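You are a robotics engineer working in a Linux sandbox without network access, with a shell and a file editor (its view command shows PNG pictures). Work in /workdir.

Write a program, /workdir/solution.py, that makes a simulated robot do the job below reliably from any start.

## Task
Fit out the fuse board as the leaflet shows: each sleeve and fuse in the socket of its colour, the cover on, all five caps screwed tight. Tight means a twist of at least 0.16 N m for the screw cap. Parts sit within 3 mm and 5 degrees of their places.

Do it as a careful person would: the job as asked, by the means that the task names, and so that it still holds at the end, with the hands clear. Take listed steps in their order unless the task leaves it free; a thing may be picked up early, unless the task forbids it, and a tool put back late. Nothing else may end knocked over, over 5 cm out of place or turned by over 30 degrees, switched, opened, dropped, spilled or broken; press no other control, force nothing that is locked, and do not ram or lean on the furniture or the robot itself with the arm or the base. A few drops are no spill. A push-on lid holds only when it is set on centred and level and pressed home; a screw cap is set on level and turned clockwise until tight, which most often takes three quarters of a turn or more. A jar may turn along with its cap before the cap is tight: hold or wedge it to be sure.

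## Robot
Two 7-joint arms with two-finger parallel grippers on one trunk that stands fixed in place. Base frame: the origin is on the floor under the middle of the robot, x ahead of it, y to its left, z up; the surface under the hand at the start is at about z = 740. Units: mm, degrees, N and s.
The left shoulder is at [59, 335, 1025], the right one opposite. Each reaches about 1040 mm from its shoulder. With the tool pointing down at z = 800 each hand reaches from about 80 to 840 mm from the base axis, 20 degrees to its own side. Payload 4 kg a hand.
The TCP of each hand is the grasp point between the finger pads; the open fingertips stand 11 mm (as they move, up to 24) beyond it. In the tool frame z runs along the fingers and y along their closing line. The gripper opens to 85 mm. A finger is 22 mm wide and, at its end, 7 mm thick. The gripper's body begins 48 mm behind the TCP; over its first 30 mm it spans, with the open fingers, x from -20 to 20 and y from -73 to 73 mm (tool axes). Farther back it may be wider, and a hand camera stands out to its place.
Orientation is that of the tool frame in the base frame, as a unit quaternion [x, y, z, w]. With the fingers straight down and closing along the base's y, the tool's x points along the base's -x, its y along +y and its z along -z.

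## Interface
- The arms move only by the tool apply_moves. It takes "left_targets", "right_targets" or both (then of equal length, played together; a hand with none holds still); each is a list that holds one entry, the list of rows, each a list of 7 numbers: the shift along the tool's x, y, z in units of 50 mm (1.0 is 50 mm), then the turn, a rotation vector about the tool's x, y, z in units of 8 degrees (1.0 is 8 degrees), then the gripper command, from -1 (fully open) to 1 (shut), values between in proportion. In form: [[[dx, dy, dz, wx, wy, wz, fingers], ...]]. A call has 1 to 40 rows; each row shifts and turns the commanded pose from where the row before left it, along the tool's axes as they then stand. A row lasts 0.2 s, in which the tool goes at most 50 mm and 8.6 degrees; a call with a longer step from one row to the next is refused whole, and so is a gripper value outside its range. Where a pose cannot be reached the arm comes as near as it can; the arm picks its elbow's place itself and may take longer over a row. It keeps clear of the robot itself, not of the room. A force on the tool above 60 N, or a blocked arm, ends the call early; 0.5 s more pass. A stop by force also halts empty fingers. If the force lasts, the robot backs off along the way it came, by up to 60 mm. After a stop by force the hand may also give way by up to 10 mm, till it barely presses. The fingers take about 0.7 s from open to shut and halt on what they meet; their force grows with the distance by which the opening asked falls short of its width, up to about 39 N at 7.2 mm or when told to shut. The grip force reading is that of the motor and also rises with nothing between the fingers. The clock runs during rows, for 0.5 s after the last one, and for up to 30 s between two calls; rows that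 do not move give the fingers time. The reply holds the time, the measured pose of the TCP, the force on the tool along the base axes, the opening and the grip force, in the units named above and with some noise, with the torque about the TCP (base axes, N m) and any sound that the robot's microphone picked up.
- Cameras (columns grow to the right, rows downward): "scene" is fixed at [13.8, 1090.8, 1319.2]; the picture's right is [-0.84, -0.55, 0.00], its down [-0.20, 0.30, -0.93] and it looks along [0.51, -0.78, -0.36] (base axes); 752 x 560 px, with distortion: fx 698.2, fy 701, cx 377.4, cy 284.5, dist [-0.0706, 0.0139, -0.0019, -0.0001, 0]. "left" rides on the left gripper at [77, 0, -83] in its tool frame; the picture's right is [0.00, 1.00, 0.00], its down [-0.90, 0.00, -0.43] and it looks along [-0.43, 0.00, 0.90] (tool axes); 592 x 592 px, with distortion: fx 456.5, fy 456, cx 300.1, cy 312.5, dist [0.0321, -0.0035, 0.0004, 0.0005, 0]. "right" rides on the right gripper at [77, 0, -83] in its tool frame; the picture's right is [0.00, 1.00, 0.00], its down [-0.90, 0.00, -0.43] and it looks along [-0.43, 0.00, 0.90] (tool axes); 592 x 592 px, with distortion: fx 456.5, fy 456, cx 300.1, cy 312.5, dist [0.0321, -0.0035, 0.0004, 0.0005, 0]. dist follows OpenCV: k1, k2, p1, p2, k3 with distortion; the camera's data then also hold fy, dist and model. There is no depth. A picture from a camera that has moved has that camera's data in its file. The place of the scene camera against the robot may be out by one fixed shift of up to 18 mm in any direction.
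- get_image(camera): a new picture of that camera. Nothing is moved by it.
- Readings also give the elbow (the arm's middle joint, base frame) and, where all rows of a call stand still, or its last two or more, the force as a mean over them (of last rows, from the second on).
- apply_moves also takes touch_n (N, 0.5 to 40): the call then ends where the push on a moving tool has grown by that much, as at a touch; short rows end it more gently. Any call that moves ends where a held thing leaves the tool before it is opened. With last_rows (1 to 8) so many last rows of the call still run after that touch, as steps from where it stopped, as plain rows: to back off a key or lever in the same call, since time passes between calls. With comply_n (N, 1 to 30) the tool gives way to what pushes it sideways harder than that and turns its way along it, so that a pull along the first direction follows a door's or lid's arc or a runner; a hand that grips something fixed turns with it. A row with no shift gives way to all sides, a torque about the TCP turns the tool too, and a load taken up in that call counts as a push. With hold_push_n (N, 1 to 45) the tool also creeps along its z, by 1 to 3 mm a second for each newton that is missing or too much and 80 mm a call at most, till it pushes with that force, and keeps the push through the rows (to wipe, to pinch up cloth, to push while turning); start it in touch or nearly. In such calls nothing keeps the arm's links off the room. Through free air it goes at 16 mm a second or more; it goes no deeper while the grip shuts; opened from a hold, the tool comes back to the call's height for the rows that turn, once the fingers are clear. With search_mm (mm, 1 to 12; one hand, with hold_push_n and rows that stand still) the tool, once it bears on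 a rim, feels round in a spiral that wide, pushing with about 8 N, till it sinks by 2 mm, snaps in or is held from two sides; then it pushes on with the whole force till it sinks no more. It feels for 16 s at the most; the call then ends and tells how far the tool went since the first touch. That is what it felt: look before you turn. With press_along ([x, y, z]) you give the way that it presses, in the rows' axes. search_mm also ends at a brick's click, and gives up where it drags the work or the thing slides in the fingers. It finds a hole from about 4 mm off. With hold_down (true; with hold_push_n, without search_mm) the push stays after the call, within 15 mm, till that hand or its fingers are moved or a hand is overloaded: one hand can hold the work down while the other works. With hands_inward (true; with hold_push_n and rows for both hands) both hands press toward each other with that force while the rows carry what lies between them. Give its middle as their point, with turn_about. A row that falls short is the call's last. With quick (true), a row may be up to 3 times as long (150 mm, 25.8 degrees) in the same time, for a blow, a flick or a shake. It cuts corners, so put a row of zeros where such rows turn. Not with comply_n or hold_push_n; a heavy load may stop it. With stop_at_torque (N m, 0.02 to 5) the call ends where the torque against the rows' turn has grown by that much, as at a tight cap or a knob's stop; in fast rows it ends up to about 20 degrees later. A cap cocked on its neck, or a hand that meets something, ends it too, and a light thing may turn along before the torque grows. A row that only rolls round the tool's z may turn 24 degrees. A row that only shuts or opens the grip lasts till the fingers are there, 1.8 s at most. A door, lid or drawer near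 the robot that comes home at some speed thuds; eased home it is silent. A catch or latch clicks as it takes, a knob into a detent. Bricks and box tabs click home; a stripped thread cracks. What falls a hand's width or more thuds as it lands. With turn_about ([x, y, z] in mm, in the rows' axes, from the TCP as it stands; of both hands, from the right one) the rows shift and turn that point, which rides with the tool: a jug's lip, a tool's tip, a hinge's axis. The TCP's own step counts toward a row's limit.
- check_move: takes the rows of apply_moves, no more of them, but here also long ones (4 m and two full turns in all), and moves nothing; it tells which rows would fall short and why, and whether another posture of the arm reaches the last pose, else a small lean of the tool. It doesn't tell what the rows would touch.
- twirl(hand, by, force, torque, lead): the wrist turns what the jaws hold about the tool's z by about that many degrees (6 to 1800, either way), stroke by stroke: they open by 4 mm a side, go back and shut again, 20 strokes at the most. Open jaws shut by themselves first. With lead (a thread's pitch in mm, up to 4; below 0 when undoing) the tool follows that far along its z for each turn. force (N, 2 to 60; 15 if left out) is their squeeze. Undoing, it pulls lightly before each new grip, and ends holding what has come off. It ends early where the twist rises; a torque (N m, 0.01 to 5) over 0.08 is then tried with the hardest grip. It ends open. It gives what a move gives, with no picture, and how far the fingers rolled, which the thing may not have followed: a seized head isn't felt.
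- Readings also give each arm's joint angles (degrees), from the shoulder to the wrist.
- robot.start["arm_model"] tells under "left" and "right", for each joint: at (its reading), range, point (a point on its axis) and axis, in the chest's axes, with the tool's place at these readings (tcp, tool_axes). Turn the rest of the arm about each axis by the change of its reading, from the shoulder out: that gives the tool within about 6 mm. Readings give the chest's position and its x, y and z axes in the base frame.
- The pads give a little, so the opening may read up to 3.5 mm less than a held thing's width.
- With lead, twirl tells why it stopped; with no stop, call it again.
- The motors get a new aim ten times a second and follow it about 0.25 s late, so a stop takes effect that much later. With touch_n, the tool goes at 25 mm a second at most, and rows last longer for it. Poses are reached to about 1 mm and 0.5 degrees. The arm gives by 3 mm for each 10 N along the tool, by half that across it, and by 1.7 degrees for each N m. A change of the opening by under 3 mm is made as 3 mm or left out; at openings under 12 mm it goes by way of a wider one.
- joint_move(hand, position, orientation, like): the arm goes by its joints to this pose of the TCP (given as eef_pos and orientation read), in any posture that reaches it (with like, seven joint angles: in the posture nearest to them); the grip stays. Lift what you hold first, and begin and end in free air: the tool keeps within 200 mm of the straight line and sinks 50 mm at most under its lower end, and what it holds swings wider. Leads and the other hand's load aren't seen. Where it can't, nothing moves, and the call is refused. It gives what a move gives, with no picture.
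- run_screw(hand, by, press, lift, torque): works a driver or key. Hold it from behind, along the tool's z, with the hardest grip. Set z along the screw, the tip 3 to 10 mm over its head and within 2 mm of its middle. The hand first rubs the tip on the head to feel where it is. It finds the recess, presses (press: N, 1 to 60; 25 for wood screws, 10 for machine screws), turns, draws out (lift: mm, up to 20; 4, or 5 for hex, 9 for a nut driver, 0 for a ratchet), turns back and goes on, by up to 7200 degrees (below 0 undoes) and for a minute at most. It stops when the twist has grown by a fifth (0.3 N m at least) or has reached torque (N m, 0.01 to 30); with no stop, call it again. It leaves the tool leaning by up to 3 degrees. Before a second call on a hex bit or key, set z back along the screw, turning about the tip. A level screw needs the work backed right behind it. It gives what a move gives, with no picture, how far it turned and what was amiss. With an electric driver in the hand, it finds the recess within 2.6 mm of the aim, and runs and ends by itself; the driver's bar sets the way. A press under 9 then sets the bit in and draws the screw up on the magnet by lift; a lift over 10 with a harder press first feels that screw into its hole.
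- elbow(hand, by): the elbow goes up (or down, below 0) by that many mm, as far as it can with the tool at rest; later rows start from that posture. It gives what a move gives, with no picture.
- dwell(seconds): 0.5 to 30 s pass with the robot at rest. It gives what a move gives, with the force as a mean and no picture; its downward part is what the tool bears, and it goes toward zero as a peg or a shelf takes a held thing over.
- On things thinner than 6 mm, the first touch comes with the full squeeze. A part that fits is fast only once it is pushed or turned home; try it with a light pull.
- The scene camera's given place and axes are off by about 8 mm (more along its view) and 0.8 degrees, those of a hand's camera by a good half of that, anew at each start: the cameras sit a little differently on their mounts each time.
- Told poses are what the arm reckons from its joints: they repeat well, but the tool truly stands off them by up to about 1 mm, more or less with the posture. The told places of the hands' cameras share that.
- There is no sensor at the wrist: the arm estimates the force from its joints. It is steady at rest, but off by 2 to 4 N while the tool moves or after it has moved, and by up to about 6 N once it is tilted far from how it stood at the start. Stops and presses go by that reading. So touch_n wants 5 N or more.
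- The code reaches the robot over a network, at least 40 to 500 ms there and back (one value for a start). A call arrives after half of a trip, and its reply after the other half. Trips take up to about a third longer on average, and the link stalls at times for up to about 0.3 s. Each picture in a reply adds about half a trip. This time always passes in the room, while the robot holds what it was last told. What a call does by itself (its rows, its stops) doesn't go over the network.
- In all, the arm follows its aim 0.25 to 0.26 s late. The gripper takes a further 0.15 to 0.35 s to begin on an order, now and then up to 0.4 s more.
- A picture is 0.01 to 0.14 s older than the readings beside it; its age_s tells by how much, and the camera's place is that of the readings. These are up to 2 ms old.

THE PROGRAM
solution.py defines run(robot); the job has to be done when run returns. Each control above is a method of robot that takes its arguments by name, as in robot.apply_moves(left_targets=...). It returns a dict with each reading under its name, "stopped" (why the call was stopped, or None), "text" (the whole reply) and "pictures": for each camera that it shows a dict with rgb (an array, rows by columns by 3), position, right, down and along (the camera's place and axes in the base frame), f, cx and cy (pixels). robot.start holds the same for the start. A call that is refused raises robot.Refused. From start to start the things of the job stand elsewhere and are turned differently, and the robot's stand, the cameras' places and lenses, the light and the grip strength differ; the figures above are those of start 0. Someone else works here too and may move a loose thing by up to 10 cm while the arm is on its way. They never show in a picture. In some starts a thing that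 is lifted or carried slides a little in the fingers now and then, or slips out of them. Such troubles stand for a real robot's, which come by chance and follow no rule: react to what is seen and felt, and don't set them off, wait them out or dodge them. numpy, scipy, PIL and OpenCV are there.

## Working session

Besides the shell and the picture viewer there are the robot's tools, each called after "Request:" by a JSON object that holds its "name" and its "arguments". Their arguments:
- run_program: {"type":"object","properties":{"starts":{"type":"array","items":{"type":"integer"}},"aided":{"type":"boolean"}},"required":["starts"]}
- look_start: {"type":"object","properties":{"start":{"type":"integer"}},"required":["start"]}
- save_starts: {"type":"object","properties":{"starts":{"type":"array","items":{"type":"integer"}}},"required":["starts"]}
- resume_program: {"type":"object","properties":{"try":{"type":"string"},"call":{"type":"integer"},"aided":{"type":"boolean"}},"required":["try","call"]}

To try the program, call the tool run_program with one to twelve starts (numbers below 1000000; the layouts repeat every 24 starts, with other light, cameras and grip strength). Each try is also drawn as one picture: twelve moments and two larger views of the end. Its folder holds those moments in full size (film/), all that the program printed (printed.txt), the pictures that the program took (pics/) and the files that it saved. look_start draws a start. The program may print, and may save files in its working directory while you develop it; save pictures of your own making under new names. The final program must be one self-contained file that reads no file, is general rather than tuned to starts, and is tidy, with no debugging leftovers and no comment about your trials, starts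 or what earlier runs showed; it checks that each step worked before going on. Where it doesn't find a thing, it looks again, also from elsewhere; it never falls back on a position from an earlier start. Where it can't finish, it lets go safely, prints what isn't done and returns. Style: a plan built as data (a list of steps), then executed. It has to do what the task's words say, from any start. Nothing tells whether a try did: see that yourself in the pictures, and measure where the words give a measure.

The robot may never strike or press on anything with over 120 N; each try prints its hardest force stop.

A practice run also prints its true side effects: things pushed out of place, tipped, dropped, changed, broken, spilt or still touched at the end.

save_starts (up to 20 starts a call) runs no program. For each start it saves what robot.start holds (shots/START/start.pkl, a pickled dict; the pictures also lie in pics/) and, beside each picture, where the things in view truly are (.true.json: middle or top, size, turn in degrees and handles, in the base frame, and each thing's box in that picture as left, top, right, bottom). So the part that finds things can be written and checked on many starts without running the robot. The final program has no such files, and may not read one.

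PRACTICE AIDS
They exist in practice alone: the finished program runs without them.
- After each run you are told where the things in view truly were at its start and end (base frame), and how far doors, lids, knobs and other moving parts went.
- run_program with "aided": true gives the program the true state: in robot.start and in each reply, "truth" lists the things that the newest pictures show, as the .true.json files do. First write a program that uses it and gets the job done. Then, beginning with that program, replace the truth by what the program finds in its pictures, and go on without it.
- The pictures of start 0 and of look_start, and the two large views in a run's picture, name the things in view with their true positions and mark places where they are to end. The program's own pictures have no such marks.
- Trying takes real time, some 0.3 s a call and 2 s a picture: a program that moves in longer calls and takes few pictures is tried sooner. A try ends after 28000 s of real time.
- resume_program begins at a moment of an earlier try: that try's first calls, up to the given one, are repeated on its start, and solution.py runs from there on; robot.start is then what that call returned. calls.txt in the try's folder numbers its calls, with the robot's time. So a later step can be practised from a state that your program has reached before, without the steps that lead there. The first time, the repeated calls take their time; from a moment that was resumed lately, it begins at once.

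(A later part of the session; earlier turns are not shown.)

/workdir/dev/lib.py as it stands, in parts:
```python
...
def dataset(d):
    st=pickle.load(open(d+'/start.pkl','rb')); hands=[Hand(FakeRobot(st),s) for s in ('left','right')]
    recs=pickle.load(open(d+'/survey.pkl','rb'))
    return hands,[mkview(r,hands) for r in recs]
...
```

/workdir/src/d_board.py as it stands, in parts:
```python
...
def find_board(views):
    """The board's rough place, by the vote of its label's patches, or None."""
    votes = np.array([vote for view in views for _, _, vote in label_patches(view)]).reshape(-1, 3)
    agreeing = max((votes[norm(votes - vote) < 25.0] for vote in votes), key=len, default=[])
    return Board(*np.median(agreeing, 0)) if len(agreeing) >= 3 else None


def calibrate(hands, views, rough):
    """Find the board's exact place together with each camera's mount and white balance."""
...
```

```bash
cd /workdir && wc -l src/*.py dev/*.py exp/*.py && cat src/a_base.py src/b_arm.py
```

```text
   63 src/a_base.py
  291 src/b_arm.py
  169 src/c_view.py
  134 src/d_board.py
   36 dev/b1.py
   18 dev/b2.py
   30 dev/b3.py
   13 dev/b4.py
   12 dev/b5.py
   44 dev/b6.py
   28 dev/b7.py
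   34 dev/base0.py
    7 dev/build.py
   30 dev/c1.py
   27 dev/geo.py
   19 dev/lib.py
   10 dev/mont.py
   13 dev/sheet.py
   12 exp/common.py
   19 exp/e1.py
   31 exp/e2.py
   17 exp/e3.py
    5 exp/e4.py
    4 exp/e5.py
   19 exp/e6.py
   14 exp/e7.py
 1099 total
"""Fit out a fuse board: gauge sleeves, cover, fuses and screw caps, in the leaflet's order.

Lengths are in mm and angles in degrees, in the robot's base frame unless said otherwise.
"""
import itertools
from dataclasses import dataclass, replace
from functools import lru_cache

import cv2
import numpy as np
from scipy import ndimage
from scipy.optimize import least_squares
from scipy.spatial.transform import Rotation

TABLE = 740.0
AREA = np.array([[200.0, -760.0], [1160.0, 760.0]])     # the part of the table that is watched
UP = np.array([0.0, 0.0, 1.0])


class Trouble(Exception):
    """Something did not go as intended; the text says what."""


def turn(vector):
    """The rotation matrix of a rotation vector."""
    return Rotation.from_rotvec(vector, degrees=True).as_matrix()


def turn_vector(matrix):
    return Rotation.from_matrix(matrix).as_rotvec(degrees=True)


def norm(vector):
    return np.linalg.norm(vector, axis=-1)


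def unit(vector):
    return vector / np.maximum(norm(vector), 1e-9)[..., None]


def wrap(angle):
    return (angle + 180.0) % 360.0 - 180.0


def heading(angle):
    """The level unit vector that points at this angle."""
    angle = np.radians(angle)
    return np.stack([np.cos(angle), np.sin(angle), 0.0 * angle], -1)


def bearing(vector):
    return float(np.degrees(np.arctan2(vector[1], vector[0])))


def angle_between(a, b):
    return float(np.degrees(np.arccos(np.clip(a @ b, -1.0, 1.0))))


def box(x, y, z):
    """The corners of a box with these ranges."""
    return np.array(list(itertools.product(x, y, z)), float)


# --------------------------------------------------------------------------- the gripper

CAMERA_AT = np.array([77.0, 0.0, -83.0])
OPEN = 85.0
PAD = 11.0          # half a finger's width


def fingertip(width):
    """How far the fingertips stand beyond the TCP at this opening."""
    return 11.0 + 0.95 * (np.sqrt(57.15 ** 2 - (max(width, 21.0) / 2 - 4.9) ** 2) - 43.0)


def finger_boxes(width):
    """The x, y and z ranges, in the tool frame, of the boxes that the two fingers fill."""
    inner, tip = width / 2, fingertip(width)
    one = [((-PAD, PAD), (inner, inner + 7), (tip - 38, tip)),
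           ((-8, 8), (inner + 7, inner + 14), (tip - 40, tip - 4)),
           ((-19, 19), (min(inner + 4, 20), inner + 22), (tip - 60, tip - 38)),
           ((-15, 15), (inner + 22, inner + 33), (tip - 70, tip - 41))]
    return one + [(x, (-y[1], -y[0]), z) for x, y, z in one]


@lru_cache(maxsize=None)
def gripper_points(width):
    """Points all over the gripper, its camera and the wrist, in the tool frame."""
    body = [((-22, 22), (-45, 45), (-100, -46)), ((-17, 17), (-75, 75), (-90, -57)),
            ((-56, -30), (-19, 19), (-119, -79)), ((66, 100), (-24, 24), (-116, -76)),
            ((30, 80), (-48, 48), (-190, -110))]
    points = []
    for ranges, spacing in [(ranges, 8.0) for ranges in finger_boxes(width)] + [(ranges, 18.0) for ranges in body]:
        grid = box(*(np.linspace(low, high, int((high - low) // spacing) + 2) for low, high in ranges))
        points.append(grid[((grid == grid.min(0)) | (grid == grid.max(0))).any(1)])
    points += [47.0 * heading(np.arange(0.0, 360.0, 22.5)) + UP * z for z in np.arange(-98.0, -330.0, -20.0)]
    return np.vstack(points)


@dataclass
class Pose:
    """A tool pose whose closing line is level.

    At tilt 0 the fingers point down and the camera stands out toward yaw; a positive tilt
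    swings the fingers toward yaw.
    """
    pos: np.ndarray
    yaw: float
    tilt: float = 0.0

    @property
    def rot(self):
        cy, sy = np.cos(np.radians(self.yaw)), np.sin(np.radians(self.yaw))
        ct, st = np.cos(np.radians(self.tilt)), np.sin(np.radians(self.tilt))
        return np.array([[cy * ct, sy, cy * st], [sy * ct, -cy, sy * st], [st, 0.0, -ct]])

    @staticmethod
    def of(pos, rot):
        return Pose(np.array(pos, float), bearing([-rot[1, 1], rot[0, 1]]), bearing([-rot[2, 2], rot[2, 0]]))

    def carries(self, points):
        return self.pos + points @ self.rot.T

    def moved(self, shift):
        return replace(self, pos=self.pos + shift)

    def at_height(self, z):
        return replace(self, pos=np.array([self.pos[0], self.pos[1], z]))


class Terrain:
    """How high things stand on the table, as maps in which they are widened by each of MARGINS."""
    MARGINS = (2, 5, 10)
    LOOSE = TABLE + 56.0        # a loose part that was put somewhere unseen stays below this

    def __init__(self, solids):
        self.maps = np.full((len(self.MARGINS), *(AREA[1] - AREA[0]).astype(int)), TABLE, np.float32)
        for points in sorted(solids, key=lambda points: points[:, 2].max()):
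            hull = cv2.convexHull(np.rint(points[:, :2] - AREA[0])[:, ::-1].astype(np.int32))
            for heights, margin in zip(self.maps, self.MARGINS):
                cv2.fillConvexPoly(heights, hull, float(points[:, 2].max()))
                cv2.polylines(heights, [hull], True, float(points[:, 2].max()), 2 * margin)

    def headroom(self, points, floor=TABLE):
        """By how much these points clear each of the maps."""
        x, y = np.clip((points[:, :2] - AREA[0] + 0.5).astype(int), 0, np.array(self.maps.shape[1:]) - 1).T
        return (points[:, 2] - np.maximum(self.maps[:, x, y], floor)).min(1)


# ------------------------------------------------------------------------------ the arms

ELBOW_UP = [0, 30, 0, 85, 0, 65, 0]
JOINT_LIMITS = np.array([[-165, -118, -110, 16, -125, -113, -168], [165, 118, 110, 143, 125, 113, 168]])
UPPER_ARM, FOREARM, WRIST = 420.8, 314.4, 309.5


class Arm:
    """The geometry of one arm, to foresee what it reaches and how it follows a path."""

    def __init__(self, start, side):
        model = start["arm_model"][side]
        self.rest, self.axes = np.array(model["at"]), unit(np.array(model["axis"]))
        self.points = np.array(model["point"]) + start["chest position"]
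        self.tcp = np.array(model["tcp"]) + start["chest position"]
        self.tool = Rotation.from_quat(start[side + "_orientation"]).as_matrix()
        self.shoulder = self.points[1]
        side_sign = np.sign(self.shoulder[1])
        self.home = Pose(np.array([480.0, 620.0 * side_sign, 980.0]), 20.0 * side_sign)

    def outward(self, pos):
        return bearing(pos - self.shoulder)

    def roll(self, pose):
        """How far the tool is turned away from the direction in which the arm reaches out."""
        return wrap(pose.yaw - self.outward(pose.pos))

    def strain(self, pose):
        """How awkward a pose is with the elbow up: from 0 (easy) to over 1 (out of reach)."""
        along = pose.rot[:, 2]
        reach = pose.pos - WRIST * along - self.shoulder
        distance = norm(reach)
        if not 290.0 < distance < 724.0:
            return 9.0
        ahead = (UPPER_ARM ** 2 - FOREARM ** 2 + distance ** 2) / (2 * distance)
        raised = unit(UP - reach * reach[2] / distance ** 2)
        elbow = ahead * reach / distance + np.sqrt(UPPER_ARM ** 2 - ahead ** 2) * raised
        bend = angle_between(unit(reach - elbow), along)
        return max((distance - 600.0) / 125.0, (400.0 - distance) / 115.0, (bend - 60.0) / 52.0,
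                   (abs(self.roll(pose)) - 60.0) / 120.0, 0.0)

    def forward(self, joints):
        """The tool's position and rotation, and their rates per joint (in metres and radians)."""
        rot, shift, points, axes = np.eye(3), np.zeros(3), [], []
        for point, axis, step in zip(self.points, self.axes, turn(self.axes * (joints - self.rest)[:, None])):
            points.append(rot @ point + shift)
            axes.append(rot @ axis)
            rot = rot @ step
            shift = points[-1] - rot @ point
        pos = rot @ self.tcp + shift
        return pos, rot @ self.tool, np.vstack([np.cross(axes, pos - points).T / 1000.0, np.transpose(axes)])

    def follow(self, joints, poses):
        """The joints after these poses, by least motion; None if one would whip round or reach its limit."""
        low, high = np.minimum(JOINT_LIMITS[0], joints - 1.0), np.maximum(JOINT_LIMITS[1], joints + 1.0)
        for pose in poses:
            before = joints
            for share in (0.5, 1.0, 1.0):
                pos, rot, rates = self.forward(joints)
                gap = np.append((pose.pos - pos) / 1000.0, np.radians(turn_vector(pose.rot @ rot.T)))
                step = rates.T @ np.linalg.solve(rates @ rates.T + 1e-5 * np.eye(6), gap)
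                joints = joints + share * np.degrees(step)
            if norm(gap) > 0.02 or np.abs(joints - before).max() > 24.0 or ((joints < low) | (joints > high)).any():
                return None
        return joints

    def track(self, waypoints, step=40.0):
        """Poses, one a row, on straight lines through the waypoints; the wrist never turns past its back."""
        poses = []
        for start, end in zip(waypoints, waypoints[1:]):
            yaw = self.roll(end) - self.roll(start) + wrap(self.outward(end.pos) - self.outward(start.pos))
            tilt, shift = end.tilt - start.tilt, end.pos - start.pos
            count = int(np.ceil(max(norm(shift) / step, np.hypot(yaw, tilt) / min(step, 7.5)) - 1e-6))
            poses += [Pose(start.pos + shift * k / count, start.yaw + yaw * k / count, start.tilt + tilt * k / count)
                      for k in range(1, count + 1)]
        return poses or waypoints[-1:]

    def ways_out(self, pose):
        """Ways from a pose to easier ones: none, stood upright, or squared up and then stood upright."""
        out = self.outward(pose.pos)
        easy = self.shoulder + heading(out) * np.clip(norm((pose.pos - self.shoulder)[:2]), 470.0, 600.0)
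        return [[pose], [pose, Pose(easy, pose.yaw)], [pose, replace(pose, yaw=out), Pose(easy, out)]]

    def route(self, joints, start, goal, terrain, bulk):
        """Poses that take the bulk (points in the tool frame) up, across and down, and the joints then."""
        ways = sorted(itertools.product(self.ways_out(start), self.ways_out(goal)), key=lambda way: len(sum(way, [])))
        for first, last in ways:
            across = [pose.at_height(TABLE) for pose in first + last[::-1]]
            room = min(terrain.headroom(pose.carries(bulk), terrain.LOOSE)[-1]
                       for pose in across[:1] + self.track(across, 25.0))
            lowest = max(TABLE + 10.0 - room, min(start.pos[2], goal.pos[2]))
            for height in (lowest, lowest + 70.0) if room > -260.0 else ():
                across = [pose.at_height(height) for pose in across]
                ends = [pose.at_height(max(height, pose.pos[2])) for pose in (start, goal)]
                poses = self.track([start, ends[0]] + across[1:-1] + [ends[1], goal])
                after = self.follow(joints, poses)
                if after is not None:
                    return poses, after
        return None


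class Hand:
    """One arm at work: its readings, the pose it was last told, its moves and its camera."""

    def __init__(self, robot, side):
        self.robot, self.side, self.arm = robot, side, Arm(robot.start, side)
        self.opening = OPEN
        self.mount = np.zeros(6)    # how the camera sits off its told place: shift and turn
        self.bias = np.zeros(3)     # how the arm stands off its told place
        self.gains = np.ones(3)     # the camera's white balance
        self.gaps = []              # from the camera's told place to the one that goes with the told TCP
        self.take(robot.start)

    def take(self, reply, aim=None):
        """Note the readings. The aim counts as the commanded pose only if the arm got there."""
        self.reply = reply
        self.pos = reply[self.side + "_eef_pos"] + self.bias
        self.rot = Rotation.from_quat(reply[self.side + "_orientation"]).as_matrix()
        self.joints = np.array(reply[self.side + "_joint angles"])
        self.width = reply[self.side + "_grip_width"]
        self.aim = (aim.pos, aim.rot) if aim and self.is_at(aim, 4.0) else (self.pos, self.rot)

    def is_at(self, pose, slack):
        return norm(pose.pos - self.pos) < slack and norm(turn_vector(pose.rot.T @ self.rot)) < slack / 2

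    @property
    def pose(self):
        return Pose.of(*self.aim)

    def rows(self, poses):
        pos, rot = self.aim
        fingers = float(np.clip(1.0 - 2 * self.opening / OPEN, -1.0, 1.0))
        rows = []
        for pose in poses:
            shift, spin = rot.T @ (pose.pos - pos), turn_vector(rot.T @ pose.rot)
            rows.append([*(shift / 50.0).tolist(), *(spin / 8.0).tolist(), fingers])
            pos, rot = pose.pos, pose.rot
        return rows

    def play(self, poses, **options):
        """Go through these poses, one a row. Gives the reason if the move was stopped."""
        for first in range(0, len(poses), 40):
            part = poses[first:first + 40]
            reply = self.robot.apply_moves(**{self.side + "_targets": [self.rows(part)]}, **options)
            self.take(reply, None if reply["stopped"] else part[-1])
            if reply["stopped"]:
                return reply["stopped"]
            if not self.is_at(part[-1], 20.0):
                raise Trouble(f"the {self.side} arm fell short")
        return None

    def go(self, poses):
        """Go through these poses in free air and come to rest."""
        stopped = self.play(poses + poses[-1:] * 2)
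        if stopped or not self.is_at(poses[-1], 6.0):
            raise Trouble(f"the {self.side} arm did not get there: {stopped or 'it fell short'}")

    def move(self, *waypoints, step=40.0):
        self.go(self.arm.track([self.pose, *waypoints], step))

    def travel(self, goal, terrain, load=None):
        """Go to the goal over the top of things. A load is given as points in the tool frame."""
        bulk = gripper_points(round(self.width))
        bulk = bulk if load is None else np.vstack([bulk, load])
        route = self.arm.route(self.joints, self.pose, goal, terrain, bulk)
        if route is None and load is None:
            self.park(terrain)
            route = self.arm.route(self.joints, self.pose, goal, terrain, bulk)
        if route is None:
            raise Trouble(f"the {self.side} arm has no way there")
        self.go(route[0])

    def park(self, terrain):
        """Take the empty hand out of the way and leave the arm in its natural posture."""
        home = self.arm.home
        if not self.is_at(home, 10.0):
            route = self.arm.route(self.joints, self.pose, home, terrain, gripper_points(round(self.width)))
            if route:
                self.go(route[0])
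            elif self.pos[2] < home.pos[2] - 30.0:
                back = heading(self.arm.outward(self.pos)) * max(norm((self.pos - self.arm.shoulder)[:2]) - 600.0, 0.0)
                self.move(self.pose.moved(UP * 70.0), self.pose.at_height(home.pos[2]).moved(-back))
        if not self.is_at(home, 10.0) or np.abs(self.joints[[2, 4]]).max() > 30.0:
            self.reposture(home)

    def feel(self, goal, force=6.0, step=2.0):
        """Creep toward the goal till something is touched. Gives whether it was."""
        return bool(self.play(self.arm.track([self.pose, goal], step), touch_n=force))

    def grip(self, opening):
        self.opening = opening
        self.play([self.pose] * 3)

    def reposture(self, pose):
        """Go to the pose by the joints, ending with the elbow up and the wrist unwound."""
        quaternion = Rotation.from_matrix(pose.rot).as_quat().tolist()
        self.take(self.robot.joint_move(hand=self.side, position=(pose.pos - self.bias).tolist(),
                                        orientation=quaternion, like=ELBOW_UP), pose)

    def look(self):
        picture = self.robot.get_image(camera=self.side)["pictures"][self.side]
        self.gaps.append(self.pos - self.bias + self.rot @ CAMERA_AT - picture["position"])
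        return View(picture, self)
```

```bash
cd /workdir && cat src/c_view.py src/d_board.py
```

```text
# ------------------------------------------------------------------------------ pictures

COLOURS = ("green", "red", "grey", "blue", "yellow")
TINTS = COLOURS + ("white", "brass", "paint", "black", "wood", "table")


def ramp(value, zero, one):
    return np.clip((value - zero) / (one - zero), 0.0, 1.0)


def tint_maps(rgb):
    """How well each pixel matches each of TINTS, from 0 to 1."""
    hue, _, value = cv2.split(cv2.cvtColor(rgb, cv2.COLOR_RGB2HSV))
    vivid = (value - rgb.min(-1)) / (value + 8.0)

    def near(centre, spread):
        return ramp(np.abs(wrap(hue - centre)), spread + 8, spread)

    table = near(211, 14) * ramp(vivid, 0.07, 0.14) * ramp(vivid, 0.6, 0.5)
    level = value / (np.median(value[table > 0.5]) if table.mean() > 0.02 else 150.0)
    maps = {"green": near(135, 25) * ramp(vivid, 0.15, 0.3),
            "red": near(0, 14) * ramp(vivid, 0.25, 0.45),
            "grey": ramp(vivid, 0.2, 0.12) * ramp(level, 1.45, 1.2) * ramp(level, 0.12, 0.25),
            "blue": near(222, 12) * ramp(vivid, 0.42, 0.58),
            "yellow": near(54, 12) * ramp(vivid, 0.25, 0.45),
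            "white": ramp(vivid, 0.3, 0.18) * ramp(level, 0.6, 1.05) * (1.0 - table),
            "brass": near(41, 14) * ramp(vivid, 0.3, 0.5),
            "black": np.maximum(ramp(level, 0.5, 0.35), 0.6 * ramp(vivid, 0.35, 0.25) * (1.0 - table)),
            "wood": near(31, 9) * ramp(vivid, 0.22, 0.32) * ramp(level, 0.4, 0.6),
            "table": table}
    maps["paint"] = np.max([maps[colour] for colour in COLOURS], 0)
    return np.stack([maps[tint] for tint in TINTS], -1).astype(np.float16)


class View:
    """One picture of a hand's camera, with the place it was taken from."""

    def __init__(self, picture, hand):
        self.hand, self.raw = hand, picture["rgb"]
        self.size = np.array(self.raw.shape[1::-1])
        left, _, right = np.linalg.svd(np.array([picture["right"], picture["down"], picture["along"]]).T)
        self.told_pos, self.told_rot = np.array(picture["position"], float), left @ right
        self.focal = np.array([picture["f"], picture["fy"]])
        self.centre = np.array([picture["cx"], picture["cy"]])
        self.lens = picture["dist"]
        self.fingers = [hand.pos + box(*ranges) @ hand.rot.T for ranges in finger_boxes(hand.width)]
        self.develop()

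    def place(self, mount, bias):
        self.eye = self.told_pos + self.gap + bias + self.told_rot @ mount[:3]
        self.rot = self.told_rot @ turn(mount[3:])

    def develop(self):
        """Apply what is known of the camera by now."""
        self.gap = np.median(self.hand.gaps, 0)
        self.place(self.hand.mount, self.hand.bias)
        self.rgb = (self.raw * self.hand.gains).astype(np.float32)
        self.tints = tint_maps(cv2.GaussianBlur(self.rgb, (0, 0), 0.7))
        self.slopes = {}
        self.unmask()

    def unmask(self, fingers=True):
        """Start the record of what hides what: for each pixel, the height up to which things are hidden."""
        self.hidden = np.zeros(self.raw.shape[:2], np.float32)
        for corners in self.fingers if fingers else ():
            self.mask(corners, np.inf, grow=6)

    def mask(self, points, height, grow=0):
        ahead = points[(points - self.eye) @ self.rot[:, 2] > 12.0]
        if len(ahead) > 2:
            patch = np.zeros(self.hidden.shape, np.uint8)
            hull = cv2.convexHull(np.clip(self.project(ahead), -8000, 8000).round().astype(np.int32))
            cv2.fillConvexPoly(patch, hull, 1)
            cv2.polylines(patch, [hull], True, int(grow >= 0), 1 + 2 * abs(grow))
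            np.maximum(self.hidden, height, out=self.hidden, where=patch > 0)

    def project(self, points):
        local = (points - self.eye) @ self.rot
        depth = np.maximum(local[..., 2], 1.0)
        x, y = local[..., 0] / depth, local[..., 1] / depth
        k1, k2, p1, p2 = self.lens[:4]
        r2 = np.minimum(x * x + y * y, 2.0)
        radial = 1.0 + r2 * (k1 + k2 * r2) + 2 * p1 * y + 2 * p2 * x
        return np.stack([x * radial + p2 * r2, y * radial + p1 * r2], -1) * self.focal + self.centre

    def pixels(self, points):
        """The rows and columns that show these points, and whether they are in sight."""
        spots = np.rint(self.project(points)).astype(np.int32)
        inside = np.clip(spots, 3, self.size - 4)
        rows, columns = inside[..., 1], inside[..., 0]
        return rows, columns, (inside == spots).all(-1) & (self.hidden[rows, columns] < points[..., 2])

    def normals(self, points, tangents):
        along = unit(self.project(points + 0.3 * tangents) - self.project(points))
        return np.stack([-along[..., 1], along[..., 0]], -1)

    def scale(self, point):
        """Pixels per mm at this point."""
        return self.focal[0] / max((point - self.eye) @ self.rot[:, 2], 60.0)

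    def slope(self, blur):
        """The colour gradient's tensor at this blur (pixels), in contrast across the edge."""
        blur = 2.0 ** (np.round(2 * np.log2(max(blur, 1.0))) / 2)
        if blur not in self.slopes:
            soft = cv2.GaussianBlur(self.rgb, (0, 0), blur)
            gain = 0.31 * np.hypot(blur, 1.0) / (soft.max(-1, keepdims=True) + 50.0)
            gx, gy = (cv2.Sobel(soft, -1, *order) * gain for order in ((1, 0), (0, 1)))
            self.slopes[blur] = np.stack([(gx * gx).mean(-1), (gx * gy).mean(-1), (gy * gy).mean(-1)], -1)
        return self.slopes[blur]

    def edge_support(self, points, tangents, blur):
        """How clearly (0 to 1) an edge runs along each tangent, and whether its point is in sight."""
        rows, columns, seen = self.pixels(points)
        xx, xy, yy = np.moveaxis(self.slope(blur)[rows, columns], -1, 0)
        nx, ny = np.moveaxis(self.normals(points, tangents), -1, 0)
        across = np.abs(nx * nx * xx + 2 * nx * ny * xy + ny * ny * yy)
        contrast = np.maximum(np.sqrt(across) - 1.2 * np.sqrt(np.abs(xx + yy - across)), 0.0)
        return contrast ** 2 / (contrast ** 2 + 0.08 ** 2), seen

    def snap(self, points, tangents, reach, keys=None):
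        """Find the edges nearest to these points: their pixels, their normals and which were found.

        A key weighs red, green and blue such that the sum rises outward across that edge.
        """
        spots, normals = self.project(points), self.normals(points, tangents)
        steps = np.arange(-reach - 1.0, reach + 1.1, 0.25)
        line = (spots[:, None] + steps[:, None] * normals[:, None]).astype(np.float32)
        colours = cv2.remap(self.rgb, line[..., 0], line[..., 1], cv2.INTER_LINEAR, borderMode=cv2.BORDER_REPLICATE)
        jumps, steps = colours[:, 8:] - colours[:, :-8], steps[4:-4]
        strength = norm(jumps) / 1.7 if keys is None else (jumps * keys[:, None]).sum(-1)
        best = (strength * (1.0 - 0.5 * (steps / reach) ** 2)).argmax(1)
        peak = strength[np.arange(len(best)), best]
        weight = np.maximum(strength - 0.6 * peak[:, None], 0) * (np.abs(steps - steps[best, None]) < 1.6)
        offset = (weight * steps).sum(1) / (weight.sum(1) + 1e-6)
        found = self.pixels(points)[2] & (peak > 7.0) & (best > 0) & (best < len(steps) - 1)
        return spots + offset[:, None] * normals, normals, found

    def plan_view(self, grid, tint):
        """One tint at the points of a grid; NaN where they are out of sight."""
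        rows, columns, seen = self.pixels(grid)
        return np.where(seen, self.tints[rows, columns, TINTS.index(tint)].astype(np.float32), np.nan)


def fit_edges(views, outline, guess, slack, reaches):
    """Adjust the values so that outline(values, view) lies on the edges in the views.

    outline gives points, tangents, which of them can be seen, and keys (see View.snap).
    slack tells how far each value is thought to be from the guess at most.
    """
    values = guess = np.array(guess, float)
    for reach in reaches:
        marks = []
        for view in views:
            points, tangents, visible, keys = outline(values, view)
            spots, normals, found = view.snap(points, tangents, reach, keys)
            marks.append((view, spots, normals, found & (visible > 0)))

        def misses(trial):
            gaps = []
            for view, spots, normals, found in marks:
                points = outline(trial, view)[0]
                gaps.append(((view.project(points) - spots) * normals).sum(1)[found])
            return np.concatenate(gaps + [(trial - guess) / slack * 0.3])

        values = least_squares(misses, values, loss="cauchy", f_scale=max(reach / 4, 0.5), x_scale=slack,
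                               diff_step=1e-6, max_nfev=15).x
    return values


# ----------------------------------------------------------------------------- the board

PITCH = 60.0                        # from socket to socket; COLOURS is their order from the left
PLATE, COLLAR, RIM = 10.2, 25.9, 35.9       # heights over the table: label, white collar, brass ring
PATCH_X, PATCH_SIZE = -40.75, np.array([12.4, 52.8])
RING = 16.04


def table_grid(height, step=1.0):
    x, y = np.meshgrid(*(np.arange(low, high, step) for low, high in AREA.T), indexing="ij")
    return np.stack([x, y, np.full_like(x, TABLE + height)], -1)


def blobs(mask, step):
    """The outlines, in mm, of the patches in a mask on table_grid."""
    outlines, _ = cv2.findContours(mask.astype(np.uint8), cv2.RETR_EXTERNAL, cv2.CHAIN_APPROX_NONE)
    return [(AREA[0] + outline[:, 0, ::-1] * step).astype(np.float32) for outline in outlines]


def rectangle(outline):
    """The middle, the direction of the long side, the length and the width of an outline."""
    middle, (first, second), angle = cv2.minAreaRect(outline)
    return np.array(middle), angle + (0 if first > second else 90), max(first, second), min(first, second)


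@dataclass
class Board:
    """The middle socket's place on the table, and the direction from the labels to the sockets."""
    x: float
    y: float
    yaw: float

    def at(self, local):
        return np.asarray(local, float) @ turn(UP * self.yaw).T + [self.x, self.y, TABLE]

    @staticmethod
    def offset(colour):
        return (2 - COLOURS.index(colour)) * PITCH

    def socket(self, colour, height=0.0):
        return self.at([0.0, self.offset(colour), height])

    def patch(self, colour):
        return self.at([PATCH_X, self.offset(colour), PLATE])


def board_marks():
    """Edges of the bare board in its own frame: points, outward directions, keys and facing.

    Facing is 1 for an edge that shows on its far side only, -1 on its near side, else 0.
    """
    keys = {"green": (1, 0, 0), "red": (0, 1, 0), "grey": (0, 1, 0), "blue": (1, 0, 0), "yellow": (0, 0, 1)}
    marks = []
    for colour in COLOURS:
        socket = np.array([0.0, Board.offset(colour), 0.0])
        for out in heading(np.arange(0.0, 360.0, 90.0)):
            along = np.cross(UP, out)
            half, length = np.abs(out[:2]) @ PATCH_SIZE / 2, np.abs(along[:2]) @ PATCH_SIZE
            for shift in np.linspace(-0.35, 0.35, int(length // 8) + 3) * length:
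                marks.append((socket + [PATCH_X, 0, PLATE] + out * half + along * shift, out, keys[colour], 0))
        for out in heading(np.arange(0.0, 360.0, 30.0)):
            marks.append((socket + UP * RIM + out * RING, out, (-0.75, 0, 1), 1))
            marks.append((socket + UP * COLLAR + out * RING, out, (-0.75, 0, 1), -1))
    return [np.array(column, float) for column in zip(*marks)]


def label_patches(view):
    """The coloured patches of the label that a view shows whole: colour, pixel and the board they imply."""
    grid, found = table_grid(PLATE, 1.5), []
    for colour in ("green", "red", "blue", "yellow"):
        for outline in blobs(view.plan_view(grid, colour) > 0.5, 1.5):
            middle, direction, length, width = rectangle(outline)
            if abs(length - PATCH_SIZE[1]) < 5.0 and abs(width - PATCH_SIZE[0]) < 4.0:
                yaw = direction % 180.0 - 90.0
                x, y = middle - Board(0.0, 0.0, yaw).patch(colour)[:2]
                found.append((colour, view.project(np.append(middle, TABLE + PLATE)), (x, y, yaw)))
    return found


def find_board(views):
    """The board's rough place, by the vote of its label's patches, or None."""
    votes = np.array([vote for view in views for _, _, vote in label_patches(view)]).reshape(-1, 3)
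    agreeing = max((votes[norm(votes - vote) < 25.0] for vote in votes), key=len, default=[])
    return Board(*np.median(agreeing, 0)) if len(agreeing) >= 3 else None


def calibrate(hands, views, rough):
    """Find the board's exact place together with each camera's mount and white balance."""
    def unpack(values, view):
        view.place(*np.split(values[3:].reshape(-1, 9)[hands.index(view.hand)], [6]))
        return Board(*values[:3])

    def patch_misses(values):
        gaps = [(values - guess) / slack]
        for view, colour, pixel in patches:
            middle = unpack(values, view).patch(colour)
            gaps.append(view.project(middle) - pixel)
        return np.concatenate(gaps)

    def outline(values, view):
        board = unpack(values, view)
        points, outward = board.at(local), out @ turn(UP * board.yaw).T
        away = (unit(points - view.eye) * outward).sum(1)
        return points, np.cross(UP, outward), (facing == 0) | (facing * away > 0.03), keys

    local, out, keys, facing = board_marks()
    guess = np.array([rough.x, rough.y, rough.yaw] + [0.0] * 9 * len(hands))
    slack = np.array([30.0, 30.0, 10.0] + ([8.0] * 3 + [1.0] * 3 + [0.3, 0.3, 0.1]) * len(hands))
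    for view in views:
        view.develop()
    patches = [(view, colour, pixel) for view in views for colour, pixel, vote in label_patches(view)
               if norm(vote - guess[:3]) < 30.0]
    values = least_squares(patch_misses, guess, loss="soft_l1", x_scale=slack).x
    values = fit_edges(views, outline, values, slack, (6, 4, 2, 2))
    board = Board(*values[:3])
    for hand, errors in zip(hands, values[3:].reshape(-1, 9)):
        gaps, greys = [], []
        for view in (view for view in views if view.hand is hand):
            points, tangents, visible, _ = outline(values, view)
            spots, _, found = view.snap(points, tangents, 4, keys)
            gaps += norm(spots - view.project(points))[found & visible].tolist()
            rows, columns, seen = view.pixels(board.patch("grey") + np.mgrid[-3:4, -18:19, 0:1].reshape(3, -1).T)
            greys += view.raw[rows[seen], columns[seen]].tolist()
        if len(gaps) < 200 or np.median(gaps) > 0.8 or not greys:
            raise Trouble(f"the {hand.side} camera could not be matched to the board")
        grey = np.array(greys, float) + 1.0
        hand.mount, hand.bias = np.split(errors, [6])
        hand.gains = np.median(grey.mean(1, keepdims=True) / grey, 0)
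        hand.take(hand.reply)
    for view in views:
        view.develop()
    return board
```

```bash
cd /workdir && cat dev/lib.py dev/build.py dev/mont.py exp/common.py exp/e6.py; ls runs/017_start9 runs/017_start10 runs/017_start11; tail -5 runs/017_start9/printed.txt; tail -5 runs/017_start9/calls.txt; tail -8 runs/017_start11/printed.txt
```

```text
import glob,pickle,time,sys,types,os
for f in sorted(glob.glob('/workdir/src/*.py')): exec(compile(open(f).read(),f,'exec'))
np.set_printoptions(precision=2,suppress=True,linewidth=200)
def A(*v): return np.array(v,float)
class FakeRobot:
    def __init__(s,start): s.start=start
def mkview(r,hands):
    h=hands[r['side']=='right']; h.pos,h.rot,h.width=r['pos']+h.bias,r['rot'],r['width']; h.gaps.append(r['pos']+h.rot@CAMERA_AT-r['pic']['position']); v=View(r['pic'],h); v.truth=r.get('truth'); return v
def dataset(d):
    st=pickle.load(open(d+'/start.pkl','rb')); hands=[Hand(FakeRobot(st),s) for s in ('left','right')]
    recs=pickle.load(open(d+'/survey.pkl','rb'))
    return hands,[mkview(r,hands) for r in recs]
def dots(im,v,P,col=(255,0,255),s=1):
    for u in v.project(np.reshape(P,(-1,3))): 
        if np.abs(u).max()<5000: cv2.circle(im,(int((u[0]+.5)*s*16-8),int((u[1]+.5)*s*16-8)),16,col,-1,cv2.LINE_AA,4)
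def sheet(ims,cols,name='view/m.jpg'):
    ims=list(ims)
    while len(ims)%cols: ims.append(ims[0]*0)
    cv2.imwrite(name,np.vstack([np.hstack(ims[i:i+cols]) for i in range(0,len(ims),cols)])[...,::-1],[1,90])
import sys,glob
# usage: build.py [exp file] [letters]   -> solution.py
exp=sys.argv[1] if len(sys.argv)>1 and sys.argv[1]!='-' else None
letters=sys.argv[2] if len(sys.argv)>2 else None
t=''.join(open(f).read() for f in sorted(glob.glob('/workdir/src/*.py')) if letters is None or f.split('/')[-1][0] in letters)
if exp: t+='\n'+open('/workdir/exp/common.py').read()+'\n'+open(exp).read()
open('/workdir/solution.py','w').write(t.rstrip('\n')+'\n'); compile(t,'solution.py','exec'); print('built',t.count('\n'),'lines')
import sys,cv2,numpy as np
out=sys.argv[1]; cols=int(sys.argv[2]); sz=int(sys.argv[3]); fs=sys.argv[4:]
ims=[]
for f in fs:
    im=cv2.imread(f); h,w=im.shape[:2]; s=sz/max(h,w)
    im=cv2.resize(im,None,fx=s,fy=s,interpolation=cv2.INTER_AREA if s<1 else cv2.INTER_CUBIC)
    c=np.zeros((sz,sz,3),np.uint8); c[:im.shape[0],:im.shape[1]]=im[:sz,:sz]
    cv2.putText(c,f.split('/')[-1][:-4],(3,14),0,.5,(0,0,255),1); ims.append(c)
while len(ims)%cols: ims.append(ims[0]*0)
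cv2.imwrite(out,np.vstack([np.hstack(ims[i:i+cols]) for i in range(0,len(ims),cols)]),[1,90])
import pickle
np.set_printoptions(precision=1,suppress=True,linewidth=200)
def A(*v): return np.array(v,float)
def things(r):
    t=r['truth']
    return t['things'] if isinstance(t,dict) and 'things' in t else t
def say(h,*a): print(*a,h.pos,'ang',A(h.pose.yaw,h.pose.tilt),'q',h.joints,'w',h.width,h.reply['stopped'] and h.reply['stopped'][:60])
def keep(h,out):
    r=h.robot.get_image(camera=h.side); picture=r['pictures'][h.side]
    h.gaps.append(h.pos - h.bias + h.rot @ CAMERA_AT - picture["position"])
    out.append(dict(pic=picture,side=h.side,pos=h.pos-h.bias,rot=h.rot,width=h.width,joints=h.joints,truth=things(r) if 'truth' in r else None))
    return View(picture,h)
def run(robot):
    hands=[Hand(robot,'left'),Hand(robot,'right')]; out=[]; views=[]; T=Terrain([])
    def to(h,P):
        h.travel(P,T)
    for h in hands: h.reposture(h.arm.home)
    for h in hands:
        s=np.sign(h.arm.shoulder[1])
        for x,y in ((520,480),(720,480),(720,160),(520,160),(320,160),(320,480)):
            P=Pose(A(x,y*s,1040),0,25); to(h,P); views.append(keep(h,out))
        h.park(T)
    b=find_board(views)
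    cal=[]
    for h in hands:
        m=b.at([-20,0,0]); d=(m-h.arm.shoulder)*[1,1,0]; az=bearing(d); c=m-unit(d)*max(0,norm(d)-670)
        for P in (Pose(c+UP*150+heading(az+90)*30,az+90,0),Pose(c+UP*110,az,0),Pose(c+UP*150+heading(az-90)*30,az-90,0)):
            to(h,P); cal.append(keep(h,out))
        h.park(T)
    pickle.dump(out,open('survey.pkl','wb')); pickle.dump({k:v for k,v in robot.start.items() if k not in ('pictures','truth')},open('start.pkl','wb'))
    b=calibrate(hands,views+cal,b); print(np.round([b.x,b.y,b.yaw],2).tolist(),*[np.round(h.bias,2).tolist() for h in hands])
runs/017_start10:
calls.txt
film
film.png
pics
printed.txt
solution.py
start.pkl
survey.pkl

runs/017_start11:
calls.txt
film
film.png
pics
printed.txt
solution.py
start.pkl
survey.pkl

runs/017_start9:
calls.txt
film
film.png
pics
printed.txt
solution.py
start.pkl
survey.pkl
40 86.5 s apply_moves
41 86.5 s get_image
42 90.0 s apply_moves
43 90.1 s get_image
44 94.7 s apply_moves
[597.7, 19.55, 0.01] [-0.12, 0.59, -1.47] [0.12, -0.59, -1.12]
```

```bash
cd /workdir && cat runs/017_start9/printed.txt | head; cat > dev/c2.py <<'E'
exec(open('/workdir/dev/lib.py').read())
import resource
for s in sys.argv[1:]:
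    t=time.process_time(); w=time.time()
    hands,views=dataset(f'runs/017_start{s}'); t1=time.process_time()
    b=find_board(views[:12]); t2=time.process_time()
    b=calibrate(hands,views,b); t3=time.process_time()
    print(s,b,[h.bias for h in hands],'cpu %.1f %.1f %.1f'%(t1-t,t2-t1,t3-t2),'wall %.1f'%(time.time()-w),resource.getrusage(0).ru_maxrss//1024,'MB')
E
python dev/c2.py 9 10 11; free -m; nproc
```

```text
9 Board(x=np.float64(598.3143977394856), y=np.float64(120.4758510286961), yaw=np.float64(0.08903541179758857)) [array([ 0.23, -0.61,  0.63]), array([-0.23,  0.61,  0.81])] cpu 1.1 2.1 6.7 wall 9.1 464 MB
10 Board(x=np.float64(648.962006989901), y=np.float64(-79.79280196626777), yaw=np.float64(0.047167579840748916)) [array([-0.05, -0.09,  0.  ]), array([ 0.05,  0.09, -0.71])] cpu 1.0 1.9 6.4 wall 8.6 647 MB
11 Board(x=np.float64(597.6967118019694), y=np.float64(19.546122124990337), yaw=np.float64(0.012293021450278555)) [array([-0.12,  0.59, -1.47]), array([ 0.12, -0.59, -1.12])] cpu 0.9 1.8 6.5 wall 8.4 651 MB
               total        used        free      shared  buff/cache   available
Mem:            3984         320        3387          13         497        3663
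Swap:              0           0           0
2
```

```bash
cd /workdir && ls -la --time-style=full-iso runs/017_start*/printed.txt runs/017_start*/survey.pkl | awk '{print $5,$7,$9}'; ls runs/017_start9/pics | head -30; du -sh runs; df -h . | tail -1
```

```text
66 19:11:08.240101652 runs/017_start0/printed.txt
18980605 19:10:55.840101129 runs/017_start0/survey.pkl
62 19:10:51.092100928 runs/017_start1/printed.txt
18980605 19:10:31.076100084 runs/017_start1/survey.pkl
0 19:02:26.773620931 runs/017_start10/printed.txt
18980605 19:03:13.664081635 runs/017_start10/survey.pkl
63 19:10:43.916100626 runs/017_start11/printed.txt
18980605 19:05:27.876087296 runs/017_start11/survey.pkl
64 19:11:10.968101767 runs/017_start2/printed.txt
18980605 19:11:00.968101345 runs/017_start2/survey.pkl
65 19:11:08.884101679 runs/017_start3/printed.txt
18980605 19:10:55.496101114 runs/017_start3/survey.pkl
62 19:11:03.768101463 runs/017_start4/printed.txt
18980605 19:10:52.936101006 runs/017_start4/survey.pkl
63 19:10:53.208101018 runs/017_start5/printed.txt
18980605 19:10:42.412100562 runs/017_start5/survey.pkl
63 19:10:51.756100956 runs/017_start6/printed.txt
18980605 19:10:32.340100138 runs/017_start6/survey.pkl
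63 19:10:41.604100528 runs/017_start7/printed.txt
18980605 19:03:14.176081657 runs/017_start7/survey.pkl
64 19:10:38.336100390 runs/017_start8/printed.txt
18980605 19:03:15.516081713 runs/017_start8/survey.pkl
0 19:02:26.593066672 runs/017_start9/printed.txt
18980605 19:03:12.452081584 runs/017_start9/survey.pkl
000_left.json
000_left.png
000_right.json
000_right.png
000_scene.json
000_scene.png
006_left.json
006_left.png
008_left.json
008_left.png
011_left.json
011_left.png
013_left.json
013_left.png
015_left.json
015_left.png
018_left.json
018_left.png
023_right.json
023_right.png
025_right.json
025_right.png
028_right.json
028_right.png
030_right.json
030_right.png
032_right.json
032_right.png
035_right.json
035_right.png
1.1G	runs
/dev/vda        252G  2.5G   79G   4% /
```

```bash
cd /workdir
python dev/mont.py view/m.jpg 3 592 runs/017_start1/pics/0{06,08,11,13}_left.png runs/017_start1/pics/0{28,30}_right.png
```

```text
[ WARN:0@0.034] global loadsave.cpp:275 findDecoder imread_('runs/017_start1/pics/013_left.png'): can't open/read file: check file path/integrity
Traceback (most recent call last):
  File "/workdir/dev/mont.py", line 5, in <module>
    im=cv2.imread(f); h,w=im.shape[:2]; s=sz/max(h,w)
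                          ^^^^^^^^
AttributeError: 'NoneType' object has no attribute 'shape'
```

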